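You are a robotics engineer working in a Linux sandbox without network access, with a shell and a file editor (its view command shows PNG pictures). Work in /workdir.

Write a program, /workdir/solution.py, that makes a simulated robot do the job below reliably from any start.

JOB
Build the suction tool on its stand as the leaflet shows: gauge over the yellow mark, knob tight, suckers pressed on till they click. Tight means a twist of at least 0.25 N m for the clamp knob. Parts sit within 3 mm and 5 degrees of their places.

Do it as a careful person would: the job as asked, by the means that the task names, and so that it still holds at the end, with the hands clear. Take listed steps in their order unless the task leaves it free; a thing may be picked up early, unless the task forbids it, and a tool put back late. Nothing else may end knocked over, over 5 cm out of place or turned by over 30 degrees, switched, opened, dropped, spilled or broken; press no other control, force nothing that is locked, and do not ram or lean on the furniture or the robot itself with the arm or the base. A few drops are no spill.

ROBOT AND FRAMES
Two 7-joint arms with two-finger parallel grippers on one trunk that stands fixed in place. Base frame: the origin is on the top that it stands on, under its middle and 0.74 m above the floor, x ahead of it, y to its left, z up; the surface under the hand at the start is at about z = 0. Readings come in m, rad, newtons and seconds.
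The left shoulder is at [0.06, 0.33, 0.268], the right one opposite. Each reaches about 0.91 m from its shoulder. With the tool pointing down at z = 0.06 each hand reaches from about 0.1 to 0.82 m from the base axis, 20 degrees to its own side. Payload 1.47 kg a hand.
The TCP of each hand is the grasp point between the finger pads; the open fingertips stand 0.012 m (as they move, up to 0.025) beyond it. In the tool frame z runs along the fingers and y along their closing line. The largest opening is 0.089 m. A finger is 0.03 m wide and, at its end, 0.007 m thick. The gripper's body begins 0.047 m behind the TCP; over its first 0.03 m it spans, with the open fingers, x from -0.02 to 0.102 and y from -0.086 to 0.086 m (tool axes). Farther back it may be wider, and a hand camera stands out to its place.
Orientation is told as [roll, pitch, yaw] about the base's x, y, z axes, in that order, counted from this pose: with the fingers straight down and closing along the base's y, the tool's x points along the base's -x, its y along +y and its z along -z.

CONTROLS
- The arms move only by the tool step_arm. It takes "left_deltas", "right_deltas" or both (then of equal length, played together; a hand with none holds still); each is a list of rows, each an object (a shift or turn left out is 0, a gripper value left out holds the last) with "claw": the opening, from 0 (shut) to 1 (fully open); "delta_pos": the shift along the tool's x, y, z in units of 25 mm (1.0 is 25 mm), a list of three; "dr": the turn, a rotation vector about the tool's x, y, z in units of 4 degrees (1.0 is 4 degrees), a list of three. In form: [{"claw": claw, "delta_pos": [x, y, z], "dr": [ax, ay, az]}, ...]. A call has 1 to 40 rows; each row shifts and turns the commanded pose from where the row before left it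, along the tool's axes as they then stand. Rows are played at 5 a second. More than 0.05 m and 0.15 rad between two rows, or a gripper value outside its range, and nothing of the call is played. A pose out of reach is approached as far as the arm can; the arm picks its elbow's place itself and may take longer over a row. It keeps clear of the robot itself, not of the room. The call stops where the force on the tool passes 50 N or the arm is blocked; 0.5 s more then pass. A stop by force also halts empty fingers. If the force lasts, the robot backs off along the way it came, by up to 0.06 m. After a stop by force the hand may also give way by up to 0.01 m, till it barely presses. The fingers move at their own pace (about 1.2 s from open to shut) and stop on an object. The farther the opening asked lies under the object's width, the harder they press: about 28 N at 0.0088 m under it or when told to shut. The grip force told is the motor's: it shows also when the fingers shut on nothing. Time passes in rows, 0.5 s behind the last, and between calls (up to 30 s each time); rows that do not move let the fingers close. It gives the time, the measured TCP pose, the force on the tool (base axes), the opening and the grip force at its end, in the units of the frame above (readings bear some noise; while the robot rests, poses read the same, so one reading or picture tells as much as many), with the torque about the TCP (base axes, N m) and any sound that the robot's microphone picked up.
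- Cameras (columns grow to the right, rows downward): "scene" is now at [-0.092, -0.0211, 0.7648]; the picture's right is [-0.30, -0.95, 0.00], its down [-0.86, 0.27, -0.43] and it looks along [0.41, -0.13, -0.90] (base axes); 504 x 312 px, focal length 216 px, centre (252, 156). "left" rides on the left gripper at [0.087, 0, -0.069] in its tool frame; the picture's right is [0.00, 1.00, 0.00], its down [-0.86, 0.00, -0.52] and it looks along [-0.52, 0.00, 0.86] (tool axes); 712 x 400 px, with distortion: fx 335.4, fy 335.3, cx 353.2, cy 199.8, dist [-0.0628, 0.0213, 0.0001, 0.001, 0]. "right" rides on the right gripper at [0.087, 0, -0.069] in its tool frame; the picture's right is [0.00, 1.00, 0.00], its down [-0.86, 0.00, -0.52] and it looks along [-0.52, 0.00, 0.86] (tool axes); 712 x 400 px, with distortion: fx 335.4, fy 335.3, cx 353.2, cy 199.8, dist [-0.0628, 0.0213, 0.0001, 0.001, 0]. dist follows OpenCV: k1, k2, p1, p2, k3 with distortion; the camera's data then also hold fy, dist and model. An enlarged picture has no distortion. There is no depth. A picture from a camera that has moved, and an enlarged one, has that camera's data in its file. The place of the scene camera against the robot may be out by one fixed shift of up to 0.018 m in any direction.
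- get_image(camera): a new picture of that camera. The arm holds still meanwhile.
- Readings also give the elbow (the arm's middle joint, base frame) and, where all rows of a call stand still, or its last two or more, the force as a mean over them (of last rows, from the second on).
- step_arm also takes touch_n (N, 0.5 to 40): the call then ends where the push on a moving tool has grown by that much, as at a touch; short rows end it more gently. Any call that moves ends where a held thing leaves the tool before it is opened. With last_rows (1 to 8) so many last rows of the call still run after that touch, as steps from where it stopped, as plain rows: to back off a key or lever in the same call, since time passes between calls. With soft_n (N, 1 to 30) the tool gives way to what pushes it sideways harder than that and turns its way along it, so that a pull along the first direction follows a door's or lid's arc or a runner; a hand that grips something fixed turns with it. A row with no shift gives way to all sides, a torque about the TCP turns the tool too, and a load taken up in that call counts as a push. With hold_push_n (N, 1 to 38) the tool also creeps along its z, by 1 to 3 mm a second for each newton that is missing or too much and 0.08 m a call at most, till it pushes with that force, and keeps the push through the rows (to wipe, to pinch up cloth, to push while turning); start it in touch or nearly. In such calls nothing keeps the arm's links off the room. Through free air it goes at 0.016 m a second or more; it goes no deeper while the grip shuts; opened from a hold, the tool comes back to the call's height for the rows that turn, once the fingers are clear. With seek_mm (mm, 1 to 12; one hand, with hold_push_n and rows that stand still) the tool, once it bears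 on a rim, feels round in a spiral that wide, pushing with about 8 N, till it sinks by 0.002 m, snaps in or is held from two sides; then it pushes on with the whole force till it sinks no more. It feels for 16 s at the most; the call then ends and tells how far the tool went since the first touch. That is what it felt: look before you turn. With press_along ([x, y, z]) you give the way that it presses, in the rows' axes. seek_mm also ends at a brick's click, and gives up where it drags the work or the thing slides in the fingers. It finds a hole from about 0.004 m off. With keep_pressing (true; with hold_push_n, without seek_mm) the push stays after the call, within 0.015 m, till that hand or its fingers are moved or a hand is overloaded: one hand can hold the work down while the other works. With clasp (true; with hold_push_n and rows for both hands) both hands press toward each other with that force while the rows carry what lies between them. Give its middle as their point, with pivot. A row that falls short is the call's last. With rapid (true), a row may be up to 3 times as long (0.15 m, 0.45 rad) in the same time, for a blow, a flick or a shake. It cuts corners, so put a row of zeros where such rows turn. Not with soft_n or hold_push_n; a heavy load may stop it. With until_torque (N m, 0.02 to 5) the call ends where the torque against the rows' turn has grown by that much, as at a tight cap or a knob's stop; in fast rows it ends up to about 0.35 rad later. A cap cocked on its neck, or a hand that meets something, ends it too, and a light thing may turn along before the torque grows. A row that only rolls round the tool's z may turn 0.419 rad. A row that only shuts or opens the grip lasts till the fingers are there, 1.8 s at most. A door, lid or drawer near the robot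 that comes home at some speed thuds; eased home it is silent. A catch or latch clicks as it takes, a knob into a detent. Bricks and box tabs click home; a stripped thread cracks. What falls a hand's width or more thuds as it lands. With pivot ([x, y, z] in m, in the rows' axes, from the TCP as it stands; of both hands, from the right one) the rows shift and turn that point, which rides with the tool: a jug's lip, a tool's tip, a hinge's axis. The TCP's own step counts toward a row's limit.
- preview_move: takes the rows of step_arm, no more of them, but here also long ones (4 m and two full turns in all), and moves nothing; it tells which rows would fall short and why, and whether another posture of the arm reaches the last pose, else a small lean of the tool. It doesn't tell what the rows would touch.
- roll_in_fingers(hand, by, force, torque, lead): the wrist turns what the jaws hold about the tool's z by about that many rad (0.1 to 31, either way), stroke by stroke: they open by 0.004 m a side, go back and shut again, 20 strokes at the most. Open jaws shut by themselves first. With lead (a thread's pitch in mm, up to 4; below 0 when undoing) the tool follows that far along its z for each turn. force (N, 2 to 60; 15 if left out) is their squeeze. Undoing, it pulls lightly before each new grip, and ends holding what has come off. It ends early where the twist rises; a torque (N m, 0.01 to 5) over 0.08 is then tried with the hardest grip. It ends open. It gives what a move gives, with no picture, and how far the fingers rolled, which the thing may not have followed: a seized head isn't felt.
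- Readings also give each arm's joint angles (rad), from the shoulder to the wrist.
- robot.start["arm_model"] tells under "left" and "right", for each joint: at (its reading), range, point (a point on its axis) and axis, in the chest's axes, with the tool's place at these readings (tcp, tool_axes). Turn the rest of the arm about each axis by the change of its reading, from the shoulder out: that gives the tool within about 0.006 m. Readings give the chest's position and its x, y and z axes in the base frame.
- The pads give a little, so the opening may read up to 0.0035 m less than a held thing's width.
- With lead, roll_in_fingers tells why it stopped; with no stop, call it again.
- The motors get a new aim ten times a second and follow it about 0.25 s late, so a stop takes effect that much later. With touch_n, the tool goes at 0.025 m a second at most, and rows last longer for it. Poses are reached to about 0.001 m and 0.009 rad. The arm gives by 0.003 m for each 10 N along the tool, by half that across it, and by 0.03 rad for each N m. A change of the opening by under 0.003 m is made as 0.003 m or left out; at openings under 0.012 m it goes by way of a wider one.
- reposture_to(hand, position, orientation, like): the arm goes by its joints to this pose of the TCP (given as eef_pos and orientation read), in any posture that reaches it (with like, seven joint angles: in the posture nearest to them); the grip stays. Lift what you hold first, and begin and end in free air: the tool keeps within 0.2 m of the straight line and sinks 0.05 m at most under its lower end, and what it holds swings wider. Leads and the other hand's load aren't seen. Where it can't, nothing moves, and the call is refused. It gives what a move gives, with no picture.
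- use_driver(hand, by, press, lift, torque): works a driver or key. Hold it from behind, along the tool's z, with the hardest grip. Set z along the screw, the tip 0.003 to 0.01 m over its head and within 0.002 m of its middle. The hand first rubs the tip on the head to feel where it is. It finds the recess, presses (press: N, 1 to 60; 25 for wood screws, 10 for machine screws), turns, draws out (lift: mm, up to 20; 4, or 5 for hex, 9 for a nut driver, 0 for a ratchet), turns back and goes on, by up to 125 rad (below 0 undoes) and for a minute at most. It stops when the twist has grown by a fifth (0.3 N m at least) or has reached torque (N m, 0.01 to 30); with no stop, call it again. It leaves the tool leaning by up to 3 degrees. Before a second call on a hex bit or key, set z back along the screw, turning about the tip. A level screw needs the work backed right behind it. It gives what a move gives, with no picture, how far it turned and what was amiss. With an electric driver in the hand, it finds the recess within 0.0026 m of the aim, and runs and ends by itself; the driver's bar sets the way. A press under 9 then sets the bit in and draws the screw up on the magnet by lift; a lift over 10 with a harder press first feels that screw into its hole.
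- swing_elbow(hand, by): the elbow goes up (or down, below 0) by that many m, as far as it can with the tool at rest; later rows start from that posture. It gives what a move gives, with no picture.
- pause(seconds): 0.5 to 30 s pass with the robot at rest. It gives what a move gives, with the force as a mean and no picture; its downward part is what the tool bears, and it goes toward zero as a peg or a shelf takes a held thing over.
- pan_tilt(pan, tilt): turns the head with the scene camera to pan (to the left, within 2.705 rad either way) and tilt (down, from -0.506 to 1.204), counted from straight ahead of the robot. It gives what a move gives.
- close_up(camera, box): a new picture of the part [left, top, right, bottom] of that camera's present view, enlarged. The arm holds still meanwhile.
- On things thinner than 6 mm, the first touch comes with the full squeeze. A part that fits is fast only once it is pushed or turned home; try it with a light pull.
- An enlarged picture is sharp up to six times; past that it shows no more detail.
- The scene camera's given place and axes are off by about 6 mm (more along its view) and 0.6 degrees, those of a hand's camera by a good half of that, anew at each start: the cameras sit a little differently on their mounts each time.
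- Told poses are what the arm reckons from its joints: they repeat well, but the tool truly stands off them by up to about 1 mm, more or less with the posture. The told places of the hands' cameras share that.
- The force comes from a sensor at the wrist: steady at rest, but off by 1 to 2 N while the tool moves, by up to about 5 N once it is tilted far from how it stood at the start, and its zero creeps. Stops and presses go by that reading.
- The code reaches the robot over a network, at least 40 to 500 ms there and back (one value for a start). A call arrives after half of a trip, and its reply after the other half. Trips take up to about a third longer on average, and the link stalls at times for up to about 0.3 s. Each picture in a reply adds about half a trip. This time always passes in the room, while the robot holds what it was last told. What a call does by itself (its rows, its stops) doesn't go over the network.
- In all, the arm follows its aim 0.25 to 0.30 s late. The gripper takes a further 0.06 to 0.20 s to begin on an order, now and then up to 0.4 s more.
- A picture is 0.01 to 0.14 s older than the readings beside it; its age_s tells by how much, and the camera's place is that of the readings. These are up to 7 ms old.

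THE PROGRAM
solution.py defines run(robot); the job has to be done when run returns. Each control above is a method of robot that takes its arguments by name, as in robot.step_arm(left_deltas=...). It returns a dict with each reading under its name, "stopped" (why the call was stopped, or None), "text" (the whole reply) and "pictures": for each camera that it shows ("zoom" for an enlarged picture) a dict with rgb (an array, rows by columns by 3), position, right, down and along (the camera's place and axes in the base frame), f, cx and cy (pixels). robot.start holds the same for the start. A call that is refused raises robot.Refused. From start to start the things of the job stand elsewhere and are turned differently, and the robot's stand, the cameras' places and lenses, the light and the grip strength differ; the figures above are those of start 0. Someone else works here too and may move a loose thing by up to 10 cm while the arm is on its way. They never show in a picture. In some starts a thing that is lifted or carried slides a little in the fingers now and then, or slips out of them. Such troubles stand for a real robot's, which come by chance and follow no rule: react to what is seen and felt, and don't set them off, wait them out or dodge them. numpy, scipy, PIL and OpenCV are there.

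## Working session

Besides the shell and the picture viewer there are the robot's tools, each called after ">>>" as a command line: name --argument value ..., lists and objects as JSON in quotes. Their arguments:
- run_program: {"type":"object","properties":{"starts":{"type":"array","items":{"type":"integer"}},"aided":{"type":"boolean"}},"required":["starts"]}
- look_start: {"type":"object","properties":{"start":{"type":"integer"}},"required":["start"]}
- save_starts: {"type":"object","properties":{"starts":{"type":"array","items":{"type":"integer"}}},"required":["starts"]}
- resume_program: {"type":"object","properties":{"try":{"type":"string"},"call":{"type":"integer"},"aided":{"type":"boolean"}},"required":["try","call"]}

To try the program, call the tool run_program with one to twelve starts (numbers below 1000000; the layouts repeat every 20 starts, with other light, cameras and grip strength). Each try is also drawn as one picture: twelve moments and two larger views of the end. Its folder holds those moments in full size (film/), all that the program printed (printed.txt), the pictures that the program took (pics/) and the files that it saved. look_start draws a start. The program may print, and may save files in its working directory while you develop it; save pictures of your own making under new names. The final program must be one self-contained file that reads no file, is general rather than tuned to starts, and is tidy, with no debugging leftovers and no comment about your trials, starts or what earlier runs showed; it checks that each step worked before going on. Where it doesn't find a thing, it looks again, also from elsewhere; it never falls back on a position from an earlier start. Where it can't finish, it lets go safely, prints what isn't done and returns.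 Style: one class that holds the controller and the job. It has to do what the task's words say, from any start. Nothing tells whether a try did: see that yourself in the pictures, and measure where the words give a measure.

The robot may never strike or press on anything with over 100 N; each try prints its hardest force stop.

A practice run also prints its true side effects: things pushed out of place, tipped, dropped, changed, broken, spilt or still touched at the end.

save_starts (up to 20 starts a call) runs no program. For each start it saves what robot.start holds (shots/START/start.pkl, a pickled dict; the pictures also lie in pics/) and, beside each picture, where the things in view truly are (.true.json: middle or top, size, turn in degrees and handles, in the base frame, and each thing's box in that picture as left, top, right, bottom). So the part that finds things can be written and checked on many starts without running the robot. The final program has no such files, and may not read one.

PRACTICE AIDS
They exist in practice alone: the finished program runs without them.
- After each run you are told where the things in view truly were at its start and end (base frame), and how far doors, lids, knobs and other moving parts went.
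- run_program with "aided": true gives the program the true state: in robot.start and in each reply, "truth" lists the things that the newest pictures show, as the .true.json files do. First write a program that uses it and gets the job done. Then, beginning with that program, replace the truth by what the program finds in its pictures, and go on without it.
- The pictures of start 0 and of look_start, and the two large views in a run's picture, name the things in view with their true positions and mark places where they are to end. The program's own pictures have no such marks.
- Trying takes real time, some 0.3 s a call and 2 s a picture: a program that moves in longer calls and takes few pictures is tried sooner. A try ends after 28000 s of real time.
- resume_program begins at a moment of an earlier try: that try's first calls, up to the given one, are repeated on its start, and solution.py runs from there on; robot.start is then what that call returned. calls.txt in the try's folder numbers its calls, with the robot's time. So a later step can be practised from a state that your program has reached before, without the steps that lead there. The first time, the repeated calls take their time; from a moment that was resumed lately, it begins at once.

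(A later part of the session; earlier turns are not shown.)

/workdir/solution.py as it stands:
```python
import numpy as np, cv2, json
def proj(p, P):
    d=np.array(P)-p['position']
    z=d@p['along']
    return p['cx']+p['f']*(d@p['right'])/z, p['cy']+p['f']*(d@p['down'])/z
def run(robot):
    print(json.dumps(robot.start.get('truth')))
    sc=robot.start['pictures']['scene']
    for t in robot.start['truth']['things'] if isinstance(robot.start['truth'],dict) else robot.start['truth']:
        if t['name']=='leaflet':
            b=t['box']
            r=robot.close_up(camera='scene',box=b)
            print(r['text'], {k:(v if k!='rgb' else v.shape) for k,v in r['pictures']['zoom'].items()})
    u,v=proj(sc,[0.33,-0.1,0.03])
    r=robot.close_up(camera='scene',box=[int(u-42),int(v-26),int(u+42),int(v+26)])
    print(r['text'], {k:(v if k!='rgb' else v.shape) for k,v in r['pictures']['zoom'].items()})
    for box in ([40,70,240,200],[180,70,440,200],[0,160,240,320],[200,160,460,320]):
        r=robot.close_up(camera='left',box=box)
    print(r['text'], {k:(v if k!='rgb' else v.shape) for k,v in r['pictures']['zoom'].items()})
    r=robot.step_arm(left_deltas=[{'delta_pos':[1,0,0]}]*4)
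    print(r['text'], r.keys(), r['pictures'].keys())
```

```bash
cd /workdir; ls -R runs/003_start0 | head -50; cat runs/003_start0/calls.txt; head -c 1500 runs/003_start0/printed.txt; python3 -c "
from PIL import Image
import glob
fs=sorted(glob.glob('runs/003_start0/pics/*zoom*.png'))
print(fs)
W=Image.new('RGB',(712*2,480*2))
for i,f in enumerate(fs[2:6]):
    im=Image.open(f).rotate(180); W.paste(im,((i%2)*712,(i//2)*480))
W.save('dev/t.png')
"
```

```text
runs/003_start0:
calls.txt
film
film.png
pics
printed.txt
solution.py

runs/003_start0/film:
00_0s.png
01_0s.png
02_0s.png
03_0s.png
04_0s.png
05_0s.png
06_2s.png
07_2s.png
08_2s.png
09_2s.png
10_2s.png
11_2s.png

runs/003_start0/pics:
000_left.json
000_left.png
000_right.json
000_right.png
000_scene.json
000_scene.png
001_zoom.json
001_zoom.png
002_zoom.json
002_zoom.png
003_zoom.json
003_zoom.png
004_zoom.json
004_zoom.png
005_zoom.json
005_zoom.png
006_zoom.json
006_zoom.png
1 0.1 s close_up
2 0.2 s close_up
3 0.4 s close_up
4 0.5 s close_up
5 0.7 s close_up
6 0.8 s close_up
7 2.3 s step_arm
2.92 times; it has an f, cx and cy of its own {'position': array([-0.092 , -0.0212,  0.7648]), 'right': array([-0.2975, -0.9547,  0.    ]), 'down': array([-0.8632,  0.269 , -0.4272]), 'along': array([ 0.4078, -0.1271, -0.9042]), 'f': 630.0, 'cx': 346.8, 'cy': 390.7, 'age_s': 0.029, 'rgb': (312, 504, 3)}
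zoom scene None [197, 112, 280, 163] (312, 504, 3) 1311.9 334.0 268.3
2.44 times; it has an f, cx and cy of its own {'position': array([0.3751, 0.0172, 0.4283]), 'right': array([ 2.6e-03,  1.0e+00, -5.0e-04]), 'down': array([ 0.8565, -0.0019,  0.5162]), 'along': array([ 0.5162, -0.0017, -0.8565]), 'f': 817.6, 'cx': 414.9, 'cy': 98.4, 'age_s': 0.044, 'rgb': (398, 712, 3)}
time: 2.3
left_eef_pos: [0.3616, 0.0174, 0.359]
left_orientation: [0.002, 0.0, -0.002]
left_force: [0.3, -0.2, 0.5]
left_wrist_torque: [0.02, 0.05, 0.0]
left_width: 0.0887
left_grasp_force: 0.1
left_joint angles: [0.538, -0.15, 0.241, 1.822, 0.035, 1.464, -2.37]
left_elbow: [0.0589, 0.3161, 0.5649]
right_eef_pos: [0.4378, -0.482, 0.3179]
right_orientation: [0.0, 0.0, 0.0]
right_force: [0.0, -0.3, 0.2]
right_wrist_torque: [0.04, 0.01, 0.0]
right_width: 0.0887
right_grasp_force: 0.1
right_joint angles: [-1.332, -0.374, 0.796, 2.03, 0.269, 1.388, 2.52]
right_elbow: [0.0791, -0.251, 0.5541]
left joints allow a turn about the tool's z of: [0.698, -5.411]
chest position: [-0.0001, 0.0, 0.268]
chest axes: [[1.0, 0.0, 0.0], [0.0, 1.0, 0.0], [0.0, 0.0, 1.0]]
head pan, tilt: [-0.302, 1.129] dict_keys(['stopped', 'text',['runs/003_start0/pics/001_zoom.png', 'runs/003_start0/pics/002_zoom.png', 'runs/003_start0/pics/003_zoom.png', 'runs/003_start0/pics/004_zoom.png', 'runs/003_start0/pics/005_zoom.png', 'runs/003_start0/pics/006_zoom.png']
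```

View /workdir/dev/t.png

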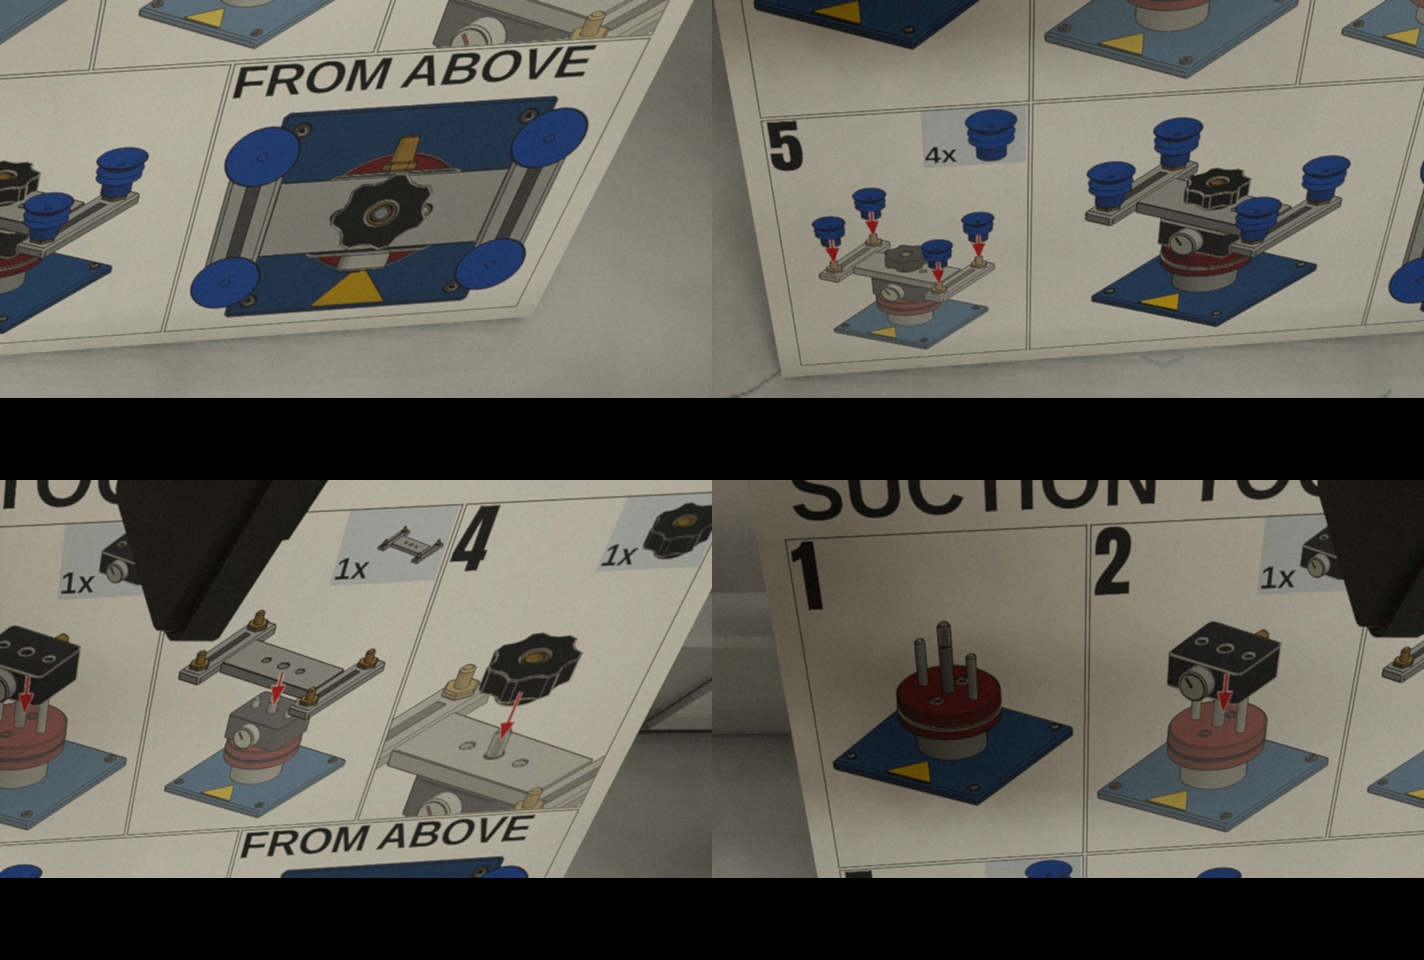

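```bash
cd /workdir; cat > dev/e1.py <<'EOF'
def view(b,h,P,yaw,pitch,dist,half,name):
    # camera looks at P from dist; pitch tilts the tool
    R=Rz(yaw)@Rot.from_euler('y',pitch).as_matrix()@R0
    along=R@np.array([-0.52,0,0.856]); along/=np.linalg.norm(along)
    cam=np.array(P)-along*dist
    p=cam-R@np.array([0.087,0,-0.069])
    b.go(h,p,R)
    r=b.upd(b.r.get_image(camera=h))
    pickle.dump(r['pictures'][h],open(name+'_full.pkl','wb'))
    b.zoom(h,P,half,name)
def run(robot):
    b=B(robot)
    b.go('left',[0.3,0.45,0.36],R0)
    b.go('right',[0.33,-0.3,0.25],R0)
    S=[0.318,-0.113,0.04]
    view(b,'right',S,0,0,0.25,0.08,'stand0')
    view(b,'right',S,0,0.54,0.25,0.08,'stand1')
    view(b,'right',S,1.57,0,0.25,0.08,'stand2')
    view(b,'right',S,1.57,-0.5,0.25,0.07,'stand3')
    view(b,'right',S,0.6,-0.5,0.25,0.07,'stand4')
    P=[0.226,-0.112,0.012]
    view(b,'right',P,0.6,0,0.22,0.05,'block0')
    view(b,'right',P,0.0,0.54,0.22,0.05,'block1')
    view(b,'right',P,1.57,-0.4,0.22,0.05,'block2')
    P=[0.221,-0.012,0.011]
    view(b,'right',P,1.57,-0.4,0.2,0.03,'knob0')
    view(b,'right',P,1.0,0.54,0.2,0.03,'knob1')
    P=[0.227,0.183,0.012]
    view(b,'right',P,1.24,0.54,0.25,0.08,'frame0')
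    view(b,'right',P,1.24,-0.3,0.25,0.07,'frame1')
    view(b,'right',P,0.6,0,0.25,0.07,'frame2')
    P=[0.354,-0.205,0.015]
    view(b,'right',P,1.0,0,0.22,0.03,'suck0')
    view(b,'right',P,1.0,-0.7,0.22,0.03,'suck1')
EOF
cat dev/base.py dev/e1.py > solution.py
```

```text
(no output)
```

>>> run_program --starts '[0]' --aided true

```text
start 0: the program crashed; ended at 7 s after 5 calls; force stops 0; side effects: none; picture: runs/004_start0/film.png
truly, at the start (base frame, m): ejector block middle [0.226, -0.112, 0.012], turned 176.0 degrees; suction frame middle [0.227, 0.183, 0.012], turned 71.0 degrees; clamp knob middle [0.221, -0.012, 0.011], turned -170.0 degrees; bellows sucker middle [0.129, -0.191, 0.015], turned 158.0 degrees; bellows sucker middle [0.354, -0.205, 0.015], turned -139.0 degrees; bellows sucker middle [0.197, -0.349, 0.015], turned -138.0 degrees; bellows sucker middle [0.24, -0.228, 0.015], turned 93.0 degrees; leaflet middle [0.56, -0.112, 0.133], turned -86.0 degrees
truly, at the end (base frame, m): ejector block middle [0.226, -0.112, 0.012], turned 176.0 degrees; suction frame middle [0.227, 0.183, 0.012], turned 71.0 degrees; clamp knob middle [0.221, -0.012, 0.011], turned -170.0 degrees; bellows sucker middle [0.354, -0.205, 0.015], turned -139.0 degrees; bellows sucker middle [0.197, -0.349, 0.015], turned -138.0 degrees; bellows sucker middle [0.24, -0.228, 0.015], turned 93.0 degrees; leaflet middle [0.56, -0.112, 0.133], turned -86.0 degrees
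go left [0.3  0.45 0.36] err [-0.5  0.4 -0.9] [ 0.    0.   -0.11] None F [0.0, -0.2, 0.1] T [0.02, 0.0, 0.0] w 0.0887 j [0.728, -1.025, -0.611, 2.218, -0.529, 1.819, -2.906]
go right [ 0.33 -0.3   0.25] err [-0.4 -0.5  0.2] [-0.11  0.    0.  ] None F [0.1, -0.3, 0.3] T [0.04, 0.01, 0.0] w 0.0887 j [-0.897, -1.033, 0.71, 2.545, 0.593, 1.513, 2.62]
go right [ 0.2752 -0.113   0.1847] err [-0.6  1.3  0.5] [-0.11  0.    0.  ] None F [0.0, -0.3, 0.1] T [0.05, 0.0, 0.0] w 0.0887 j [-0.569, -1.281, 1.037, 2.555, 0.969, 1.602, 3.068]
zoom right stand0 [162, 94, 542, 307] (398, 712, 3) 610.3 358.9 197.5
Traceback (most recent call last):
  File "solution.py", line 69, in run
    view(b,'right',S,0,0.54,0.25,0.08,'stand1')
    ~~~~^^^^^^^^^^^^^^^^^^^^^^^^^^^^^^^^^^^^^^^
  File "solution.py", line 59, in view
    b.go(h,p,R)
    ~~~~^^^^^^^
  File "solution.py", line 35, in go
    rows=s.rows(h,p,R,step,turn,claw)
  File "solution.py", line 23, in rows
    p0,Ra=s.pose(h)
          ~~~~~~^^^
  File "solution.py", line 21, in pose
    return np.array(s.last[h+'_eef_pos']), ori2R(s.last[h+'_orientation'])
                    ~~~~~~^^^^^^^^^^^^^^
KeyError: 'right_eef_pos'
```

```bash
cd /workdir; sed -i "s/s.last=r; s.pics.update/s.last={**s.last,**r}; s.pics.update/" dev/base.py
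cat >> dev/base.py <<'EOF'
class Kin:
    def __init__(s,start,h):
        m=start['arm_model'][h]
        s.at=np.array(m['at']); s.rng=np.array(m['range'])
        C=np.array(start['chest position'])
        s.pt=np.array(m['point'])+C; s.ax=np.array(m['axis']); s.ax/=np.linalg.norm(s.ax,axis=1)[:,None]
        s.tcp=np.array(m['tcp'])+C; s.R=np.array(m['tool_axes']).T
    def fk(s,q):
        R=np.eye(3); t=np.zeros(3); P=[];A=[]
        for i in range(7):
            P.append(R@s.pt[i]+t); A.append(R@s.ax[i])
            Ri=Rot.from_rotvec(s.ax[i]*(q[i]-s.at[i])).as_matrix()
            t=R@(s.pt[i]-Ri@s.pt[i])+t; R=R@Ri
        return R@s.tcp+t,R@s.R,np.array(P),np.array(A)
    def ik(s,p,R,q0,qref=None):
        q=np.array(q0,float)
        for it in range(100):
            t,Q,P,A=s.fk(q)
            e=np.r_[p-t,Rot.from_matrix(R@Q.T).as_rotvec()*0.3]
            J=np.vstack([np.cross(A,t-P).T,A.T*0.3])
            Ji=J.T@np.linalg.inv(J@J.T+1e-5*np.eye(6))
            dq=Ji@e+(np.eye(7)-Ji@J)@(np.array([0,0,-q[2],0,0,0,0]))*0.5
            q=q+dq*min(1,0.3/np.abs(dq).max())
            if np.abs(dq).max()<1e-4: break
        return q,np.linalg.norm(e)
EOF
cat > dev/t.py <<'EOF'
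exec(open('dev/base.py').read())
d=pickle.load(open('shots/0/start.pkl','rb'))
np.set_printoptions(precision=3,suppress=True,linewidth=150)
for h in ('left','right'):
    k=Kin(d,h)
    t,Q,P,A=k.fk(np.zeros(7)); print(h,t,'\n',Q,'\n',P,'\n',A)
k=Kin(d,'right')
print(k.fk([-0.569, -1.281, 1.037, 2.555, 0.969, 1.602, 3.068])[:2])
for p in ([0.32,-0.11,0.1],[0.13,-0.19,0.02],[0.197,-0.349,0.02],[0.227,0.183,0.02],[0.726,-0.3,0.02],[0.11,-0.237,0.02]):
  for yaw in (0,1,):
    print(p,yaw,*k.ik(np.array(p),Rz(yaw)@R0,[np.arctan2(p[1]+.33,p[0]-.06),0,0,1.5,0,1.5,0]))
EOF
python3 dev/t.py
```

```text
left [-0.041  0.33   1.15 ] 
 [[-1. -0. -0.]
 [ 0. -1.  0.]
 [-0.  0.  1.]] 
 [[ 0.06   0.33   0.268]
 [ 0.06   0.33   0.268]
 [ 0.06   0.33   0.561]
 [ 0.112  0.33   0.561]
 [ 0.035  0.33   0.904]
 [ 0.035  0.33   0.904]
 [-0.041  0.33   1.   ]] 
 [[ 0.  0. -1.]
 [ 0.  1.  0.]
 [ 0. -0. -1.]
 [-0.  1.  0.]
 [-0. -0. -1.]
 [ 0.  1. -0.]
 [ 0. -0. -1.]]
right [-0.041 -0.33   1.15 ] 
 [[-1. -0. -0.]
 [ 0. -1. -0.]
 [-0. -0.  1.]] 
 [[ 0.06  -0.33   0.268]
 [ 0.06  -0.33   0.268]
 [ 0.06  -0.33   0.561]
 [ 0.112 -0.33   0.561]
 [ 0.035 -0.33   0.904]
 [ 0.035 -0.33   0.904]
 [-0.041 -0.33   1.   ]] 
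 [[ 0.  0.  1.]
 [-0.  1.  0.]
 [ 0. -0.  1.]
 [-0.  1.  0.]
 [-0.  0.  1.]
 [ 0.  1.  0.]
 [-0. -0.  1.]]
(array([ 0.275, -0.111,  0.185]), array([[-1.   , -0.002,  0.001],
       [-0.002,  1.   , -0.002],
       [-0.001, -0.002, -1.   ]]))
[0.32, -0.11, 0.1] 0 [ 0.702 -0.211 -0.     2.677  0.     0.676 -2.439] 7.075364171443922e-09
[0.32, -0.11, 0.1] 1 [ 0.702 -0.211  0.     2.677  0.     0.676  2.843] 6.828900882949323e-09
[0.13, -0.19, 0.02] 0 [ 1.107 -0.791 -0.     3.355 -0.     0.578 -2.035] 1.244568846684134e-08
[0.13, -0.19, 0.02] 1 [ 1.106 -0.792 -0.     3.355 -0.     0.578 -3.035] 1.1986741459989253e-08
[0.197, -0.349, 0.02] 0 [-0.138 -1.137  0.     3.442  0.     0.837  3.003] 7.0988901534626386e-09
[0.197, -0.349, 0.02] 1 [-0.139 -1.137  0.     3.442  0.     0.836  2.003] 7.97635629841426e-09
[0.227, 0.183, 0.02] 0 [ 1.255  0.537  0.     1.956 -0.     0.649 -1.885] 9.056212516415955e-09
[0.227, 0.183, 0.02] 1 [ 1.255  0.537  0.     1.957 -0.     0.648 -2.886] 7.98663583064065e-09
[0.726, -0.3, 0.02] 0 [ 0.045  0.93   0.     1.256 -0.     0.956 -3.096] 6.748647639105964e-09
[0.726, -0.3, 0.02] 1 [ 0.045  0.93  -0.     1.256  0.001  0.956  2.186] 5.965357556683741e-09
[0.11, -0.237, 0.02] 0 [ 1.04  -1.694 -0.741  3.506 -0.846  1.44  -1.906] 0.047797871144489905
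[0.11, -0.237, 0.02] 1 [ 1.042 -1.603 -0.673  3.503 -0.78   1.338 -2.918] 0.0411732699550434
```

```bash
cd /workdir; cat > dev/e1.py <<'EOF'
def view(b,h,P,yaw,pitch,dist,half,name):
    R=Rz(yaw)@Rot.from_euler('y',pitch).as_matrix()@R0
    along=R@np.array([-0.52,0,0.856]); along/=np.linalg.norm(along)
    cam=np.array(P)-along*dist
    p=cam-R@np.array([0.087,0,-0.069])
    b.go(h,p,R)
    r=b.upd(b.r.get_image(camera=h))
    pickle.dump(r['pictures'][h],open(name+'_full.pkl','wb'))
    b.zoom(h,P,half,name)
def run(robot):
    b=B(robot)
    b.go('left',[0.3,0.45,0.36],R0)
    k=Kin(robot.start,'right')
    p=np.array([0.33,-0.28,0.3]); R=Rz(1.0)@R0
    q,e=k.ik(p,R,[0,0,0,1.5,0,1.5,2.0])
    r=b.upd(robot.reposture_to(hand='right',position=p.tolist(),orientation=R2ori(R).tolist(),like=q.tolist()))
    print(q,r['text'])
    S=[0.318,-0.113,0.04]
    view(b,'right',S,1.57,0,0.25,0.08,'stand0')
    view(b,'right',S,1.57,0.54,0.27,0.08,'stand1')
    view(b,'right',S,1.57,-0.5,0.27,0.07,'stand2')
    view(b,'right',S,2.2,-0.3,0.27,0.07,'stand3')
    P=[0.226,-0.112,0.012]
    view(b,'right',P,3.1,0,0.25,0.05,'block0')
    view(b,'right',P,2.2,0.54,0.25,0.05,'block1')
    view(b,'right',P,1.57,-0.4,0.25,0.05,'block2')
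    P=[0.221,-0.012,0.011]
    view(b,'right',P,1.57,-0.4,0.25,0.03,'knob0')
    view(b,'right',P,1.9,0.54,0.22,0.03,'knob1')
    P=[0.227,0.183,0.012]
    view(b,'right',P,2.81,0.54,0.25,0.08,'frame0')
    view(b,'right',P,2.81,-0.3,0.25,0.07,'frame1')
    view(b,'right',P,1.8,-0.3,0.25,0.07,'frame2')
    P=[0.354,-0.205,0.015]
    b.go('right',[0.3,-0.1,0.22],Rz(1.57)@R0)
    view(b,'right',P,1.3,0,0.22,0.03,'suck0')
    view(b,'right',P,1.3,-0.6,0.25,0.03,'suck1')
    view(b,'right',S,1.3,-0.75,0.3,0.06,'stand4')
EOF
cat dev/base.py dev/e1.py > solution.py
```

```text
(no output)
```

>>> run_program --starts '[0]' --aided true

```text
start 0: the program ran to its end; ended at 41 s after 48 calls; force stops 0; side effects: none; picture: runs/005_start0/film.png
truly, at the start (base frame, m): ejector block middle [0.226, -0.112, 0.012], turned 176.0 degrees; suction frame middle [0.227, 0.183, 0.012], turned 71.0 degrees; clamp knob middle [0.221, -0.012, 0.011], turned -170.0 degrees; bellows sucker middle [0.129, -0.191, 0.015], turned 158.0 degrees; bellows sucker middle [0.354, -0.205, 0.015], turned -139.0 degrees; bellows sucker middle [0.197, -0.349, 0.015], turned -138.0 degrees; bellows sucker middle [0.24, -0.228, 0.015], turned 93.0 degrees; leaflet middle [0.56, -0.112, 0.133], turned -86.0 degrees
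truly, at the end (base frame, m): ejector block middle [0.226, -0.112, 0.012], turned 176.0 degrees; suction frame middle [0.227, 0.183, 0.012], turned 71.0 degrees; clamp knob middle [0.221, -0.012, 0.011], turned -170.0 degrees; bellows sucker middle [0.129, -0.191, 0.015], turned 158.0 degrees; bellows sucker middle [0.354, -0.205, 0.015], turned -139.0 degrees; bellows sucker middle [0.197, -0.349, 0.015], turned -138.0 degrees; bellows sucker middle [0.24, -0.228, 0.015], turned 93.0 degrees; leaflet middle [0.56, -0.112, 0.133], turned -86.0 degrees
2, 266] (398, 712, 3) 992.3 355.4 199.6
go right [ 0.2259 -0.2078  0.1286] err [-0.8 -0.  -0.2] [ 0.17  0.26 -0.06] None F [0.0, -0.3, 0.0] T [0.03, 0.01, -0.01] w 0.0887 j [0.853, -1.501, -0.97, 3.161, -0.691, 1.192, 2.377]
zoom right block2 [232, 134, 470, 268] (398, 712, 3) 984.2 363.0 195.2
go right [ 0.2209 -0.1078  0.1276] err [ 0.2 -0.5 -0.4] [-0.8   0.05 -0.04] None F [-0.2, -0.2, 0.0] T [0.01, -0.03, -0.03] w 0.0887 j [1.381, -1.025, -0.892, 3.067, -0.709, 0.703, 2.789]
zoom right knob0 [281, 164, 424, 244] (398, 712, 3) 1659.5 359.7 177.9
go right [0.2088 0.0238 0.1271] err [0.3 0.6 1.2] [ 0.58 -0.27 -0.08] None F [0.2, 0.2, -0.1] T [0.0, -0.02, -0.03] w 0.0887 j [2.018, 0.257, -0.719, 2.103, -0.141, 1.283, 2.594]
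zoom right knob1 [273, 153, 435, 244] (398, 712, 3) 1458.5 352.5 204.5
go right [0.1914 0.1953 0.1581] err [-0.3 -0.5 -0.4] [-0.35  0.36  0.14] None F [0.2, 0.2, -0.2] T [-0.01, -0.02, -0.02] w 0.0887 j [1.991, 0.473, -0.553, 1.754, -0.307, 1.133, 1.951]
zoom right frame0 [159, 92, 541, 306] (398, 712, 3) 607.0 362.8 200.3
go right [0.3061 0.1558 0.1376] err [-0.2  0.4  0.5] [ 0.01 -0.31 -0.03] None F [0.0, 0.1, 0.2] T [-0.03, 0.0, -0.01] w 0.0887 j [1.33, 0.419, -0.386, 1.787, 0.497, 1.1, 1.04]
zoom right frame1 [186, 107, 520, 294] (398, 712, 3) 698.9 356.9 197.2
go right [0.246  0.1016 0.1376] err [-0.2 -0.2 -0.8] [0.22 0.05 0.06] None F [-0.1, 0.1, 0.2] T [-0.03, 0.01, -0.01] w 0.0887 j [1.538, 0.002, -0.421, 2.4, 0.382, 0.532, 2.147]
zoom right frame2 [185, 107, 519, 294] (398, 712, 3) 698.6 359.1 197.3
go right [ 0.3  -0.1   0.22] err [ 0.  -0.5  0.4] [ 0.29 -0.11  0.06] None F [0.1, 0.1, -0.2] T [-0.02, 0.02, -0.01] w 0.0887 j [1.276, -0.525, -0.457, 2.503, -0.246, 1.124, 2.552]
go right [ 0.3467 -0.2312  0.134 ] err [-1.1 -0.5 -0. ] [-0.24  0.19 -0.29] None F [0.2, 0.3, 0.1] T [-0.03, 0.03, 0.0] w 0.0887 j [0.995, -0.55, -0.677, 2.737, -0.433, 0.904, 2.52]
zoom right suck0 [270, 157, 432, 248] (398, 712, 3) 1457.1 365.9 186.9
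go right [ 0.3227 -0.3177  0.1102] err [0.6 0.4 0.5] [0.03 0.09 0.29] None F [-0.6, -0.6, 0.0] T [0.06, -0.04, -0.04] w 0.0887 j [0.628, -1.044, -1.283, 2.946, -0.536, 0.813, 1.873]
zoom right suck1 [281, 160, 424, 240] (398, 712, 3) 1659.5 359.7 197.7
go right [ 0.2704 -0.2846  0.1303] err [ 0.2  1.  -0.4] [-0.12 -0.44 -0.43] None F [-0.5, -0.6, -0.1] T [0.06, -0.02, -0.03] w 0.0887 j [0.26, -1.319, -1.232, 3.133, -0.475, 1.026, 1.789]
zoom right stand4 [235, 133, 474, 267] (398, 712, 3) 984.9 352.4 198.1
```

```bash
cd /workdir; ls runs/005_start0; head -c 4500 runs/005_start0/printed.txt; cat > dev/mont.py <<'EOF'
import sys,pickle,numpy as np
from PIL import Image
out=sys.argv[1]; cols=int(sys.argv[2]); fs=sys.argv[3:]
ims=[Image.fromarray(pickle.load(open(f,'rb'))['rgb']) if f.endswith('pkl') else Image.open(f) for f in fs]
w=max(i.width for i in ims); h=max(i.height for i in ims)
W=Image.new('RGB',(w*cols,h*((len(ims)+cols-1)//cols)))
for i,im in enumerate(ims): W.paste(im,((i%cols)*w,(i//cols)*h))
W.save(out)
EOF
cd runs/005_start0; python3 ../../dev/mont.py ../../dev/t.png 2 stand0.pkl stand1.pkl stand2.pkl stand3.pkl stand4.pkl stand0_full.pkl;  python3 ../../dev/mont.py ../../dev/t2.png 2 block0.pkl block1.pkl block2.pkl frame0.pkl frame1.pkl frame2.pkl;  python3 ../../dev/mont.py ../../dev/t3.png 2 knob0.pkl knob1.pkl suck0.pkl suck1.pkl
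```

```text
block0.pkl
block0_full.pkl
block1.pkl
block1_full.pkl
block2.pkl
block2_full.pkl
calls.txt
film
film.png
frame0.pkl
frame0_full.pkl
frame1.pkl
frame1_full.pkl
frame2.pkl
frame2_full.pkl
knob0.pkl
knob0_full.pkl
knob1.pkl
knob1_full.pkl
pics
printed.txt
solution.py
stand0.pkl
stand0_full.pkl
stand1.pkl
stand1_full.pkl
stand2.pkl
stand2_full.pkl
stand3.pkl
stand3_full.pkl
stand4.pkl
stand4_full.pkl
suck0.pkl
suck0_full.pkl
suck1.pkl
suck1_full.pkl
go left [0.3  0.45 0.36] err [-0.1  0.2 -0.3] [ 0.    0.   -0.11] None F [0.0, 0.1, 0.1] T [0.0, 0.0, 0.01] w 0.0887 j [0.731, -1.025, -0.611, 2.215, -0.529, 1.82, -2.906]
[ 1.82061009e-01 -7.12252689e-01  4.33828619e-04  2.44085147e+00
  3.75334490e-04  1.41303557e+00  2.32399502e+00] time: 5.6
left_eef_pos: [0.3001, 0.4498, 0.36]
left_orientation: [0.002, 0.0, -0.002]
left_force: [-0.1, -0.1, 0.2]
left_wrist_torque: [0.01, -0.01, 0.0]
left_width: 0.0887
left_grasp_force: 0.1
left_joint angles: [0.73, -1.021, -0.609, 2.215, -0.529, 1.82, -2.906]
left_elbow: [-0.089, 0.504, 0.4581]
right_eef_pos: [0.3301, -0.2799, 0.3003]
right_orientation: [-0.002, -0.003, 1.002]
right_force: [0.1, 0.0, -0.3]
right_wrist_torque: [0.0, 0.02, -0.01]
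right_width: 0.0887
right_grasp_force: 0.1
right_joint angles: [0.155, -0.716, 0.021, 2.442, 0.014, 1.412, 2.307]
right_elbow: [-0.0911, -0.3519, 0.5239]
chest position: [-0.0001, 0.0, 0.268]
chest axes: [[1.0, 0.0, 0.0], [0.0, 1.0, 0.0], [0.0, 0.0, 1.0]]
head pan, tilt: [-0.302, 1.129]
go right [ 0.318  -0.1558  0.1847] err [-0.4  0.3 -0.7] [-0.11  0.   -0.06] None F [0.0, 0.0, 0.3] T [0.01, 0.01, -0.01] w 0.0887 j [0.391, -0.511, 0.195, 2.639, 0.11, 1.009, 2.075]
zoom right stand0 [161, 94, 543, 308] (398, 712, 3) 607.3 358.9 196.5
go right [ 0.318  -0.0754  0.2061] err [ 1.4 -0.6  0.4] [ 0.11 -0.1  -0.28] None F [0.2, 0.0, 0.1] T [0.03, -0.02, -0.02] w 0.0887 j [0.396, 0.024, 0.576, 2.084, -0.304, 1.501, 2.646]
zoom right stand1 [178, 102, 530, 300] (398, 712, 3) 658.9 355.0 196.3
go right [ 0.3179 -0.2372  0.1565] err [-0.7 -0.5  0. ] [-0.06  0.2   0.34] None F [-0.2, -0.5, -0.1] T [0.05, -0.01, -0.03] w 0.0887 j [0.344, -0.679, -0.363, 2.885, 0.351, 0.911, 1.403]
zoom right stand2 [197, 115, 505, 288] (398, 712, 3) 757.1 361.7 194.8
go right [ 0.376  -0.1927  0.1788] err [ 0.6  0.7 -0.3] [-0.07  0.29 -0.26] None F [-0.3, -0.3, -0.1] T [0.03, -0.01, -0.03] w 0.0887 j [0.555, -0.286, -0.293, 2.475, 0.229, 1.063, 1.1]
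zoom right stand3 [199, 114, 507, 287] (398, 712, 3) 757.5 356.9 197.2
go right [ 0.2688 -0.1138  0.1567] err [-0.4 -1.  -0.8] [-0.02 -0.4   0.17] None F [0.2, -0.3, 0.0] T [0.05, 0.03, 0.0] w 0.0887 j [0.82, -0.506, -0.016, 2.731, -0.016, 0.911, 0.855]
zoom right block0 [231, 134, 470, 269] (398, 712, 3) 976.8 364.5 193.8
go right [ 0.2038 -0.0815  0.1581] err [0.4 0.7 1.1] [ 0.1  -0.05  0.  ] None F [0.2, 0.1, -0.1] T [0.01, -0.02, -0.03] w 0.0887 j [0.627, -0.333, 0.698, 2.539, -0.232, 1.203, 2.325]
zoom right block1 [235, 133, 472, 266] (398, 712, 3) 992.3 355.4 199.6
go right [ 0.2259 -0.2078  0.1286] err [-0.8 -0.  -0.2] [ 0.17  0.26 -0.06] None F [0.0, -0.3, 0.0] T [0.03, 0.01, -0.01] w 0.0887 j [0.853, -1.501, -0.97, 3.161, -0.691, 1.192, 2.377]
zoom right block2 [232, 134, 470, 268] (398, 712, 3) 984.2 363.0 195.2
go right [ 0.2209 -0.1078  0.1276] err [ 0.2 -0.5 -0.4] [-0.8   0.05 -0.04] None F [-0.2, -0.2, 0.0] T [0.01, -0.03, -0.03] w 0.0887 j [1.381, -1.025, -0.892, 3.067, -0.709, 0.703, 2.789]
zoom right knob0 [281, 164, 424, 244] (398, 712, 3) 1659.5 359.7 177.9
go right [0.2088 0.0238 0.1271] err [0.3 0.6 1.2] [ 0.58 -0.27 -0.08] None F [0.2, 0.2, -0.1] T [0.0, -0.02, -0.03] w 0.0887 j [2.018, 0.257, -0.719, 2.103, -0.141, 1.283, 2.594]
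zoom right knob1 [273, 153, 435, 244] (398, 712, 3) 1458.5 352.5 204.5
go right [0.1914 0.1953 0.1581] err [-0.3 -0.5 -0.4] [-0.35  0.36  0.14] None F [0.2, 0.2, -0.2] T [-0.01, -0.02, -0.02] w 0.0887 j [1.991, 0.473, -0.553, 1.754, -0.307, 1.133, 1.951]
zoom right frame0 [159, 92, 541, 306] (398, 712, 3) 607.0 362.8 200.3
go right [0.3061 0.1558 0.1376] err [-0.2  0.4  0.5] [ 0.01 -0.31 -0.03] None F [0.0, 0.1, 0.2] T [-0.03, 0.0, -0.01] w 0.0887 j [1.33, 0.419, -0.386, 1.787, 0.497, 1.1, 1.04]
zoom right frame1 [186, 107, 520, 294] (398, 712, 3) 698.9 356.9 197.2
go right [0.246  0.1016 0.1376] err [-0.2 -0.2 -0.8] [0.22 0.05 0.06] None F [-0.1, 0.1, 0.2] T [-0.03, 0.01, -0.01] w 0.0887 j [1.538, 0.002, -0.421, 2.4, 0.382, 0.532, 2.147]
zoom right frame2 [185, 107, 519, 294] (398, 712, 3) 698.6 359.1 197.3
go right [ 0.3  -0.1   0.22] err [ 0.  -0.5  0.4] [ 0.29 -0.11  0.06] None F [0.1, 0.1, -0.2] T [-0.02, 0.02, -0.01] w 0.0887 j [1.276, -0.525, -0.457, 2.503, -0.246, 1.124, 2.552]
go right [ 0.3467 -0.2312  0.134 ] err [-1.1 -0.5 -0. ] [-0.24  0.19 -0.29] None F [0.2, 0.3, 0.1] T [-0.03, 0.03, 0.0] w 0.0887 j [0.995, -0.55, -0.677, 2.737, -0.433, 0.904, 2.52]
zoom right suck0 [270, 157, 432, 248] (398, 712, 3) 1457.1 365
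```

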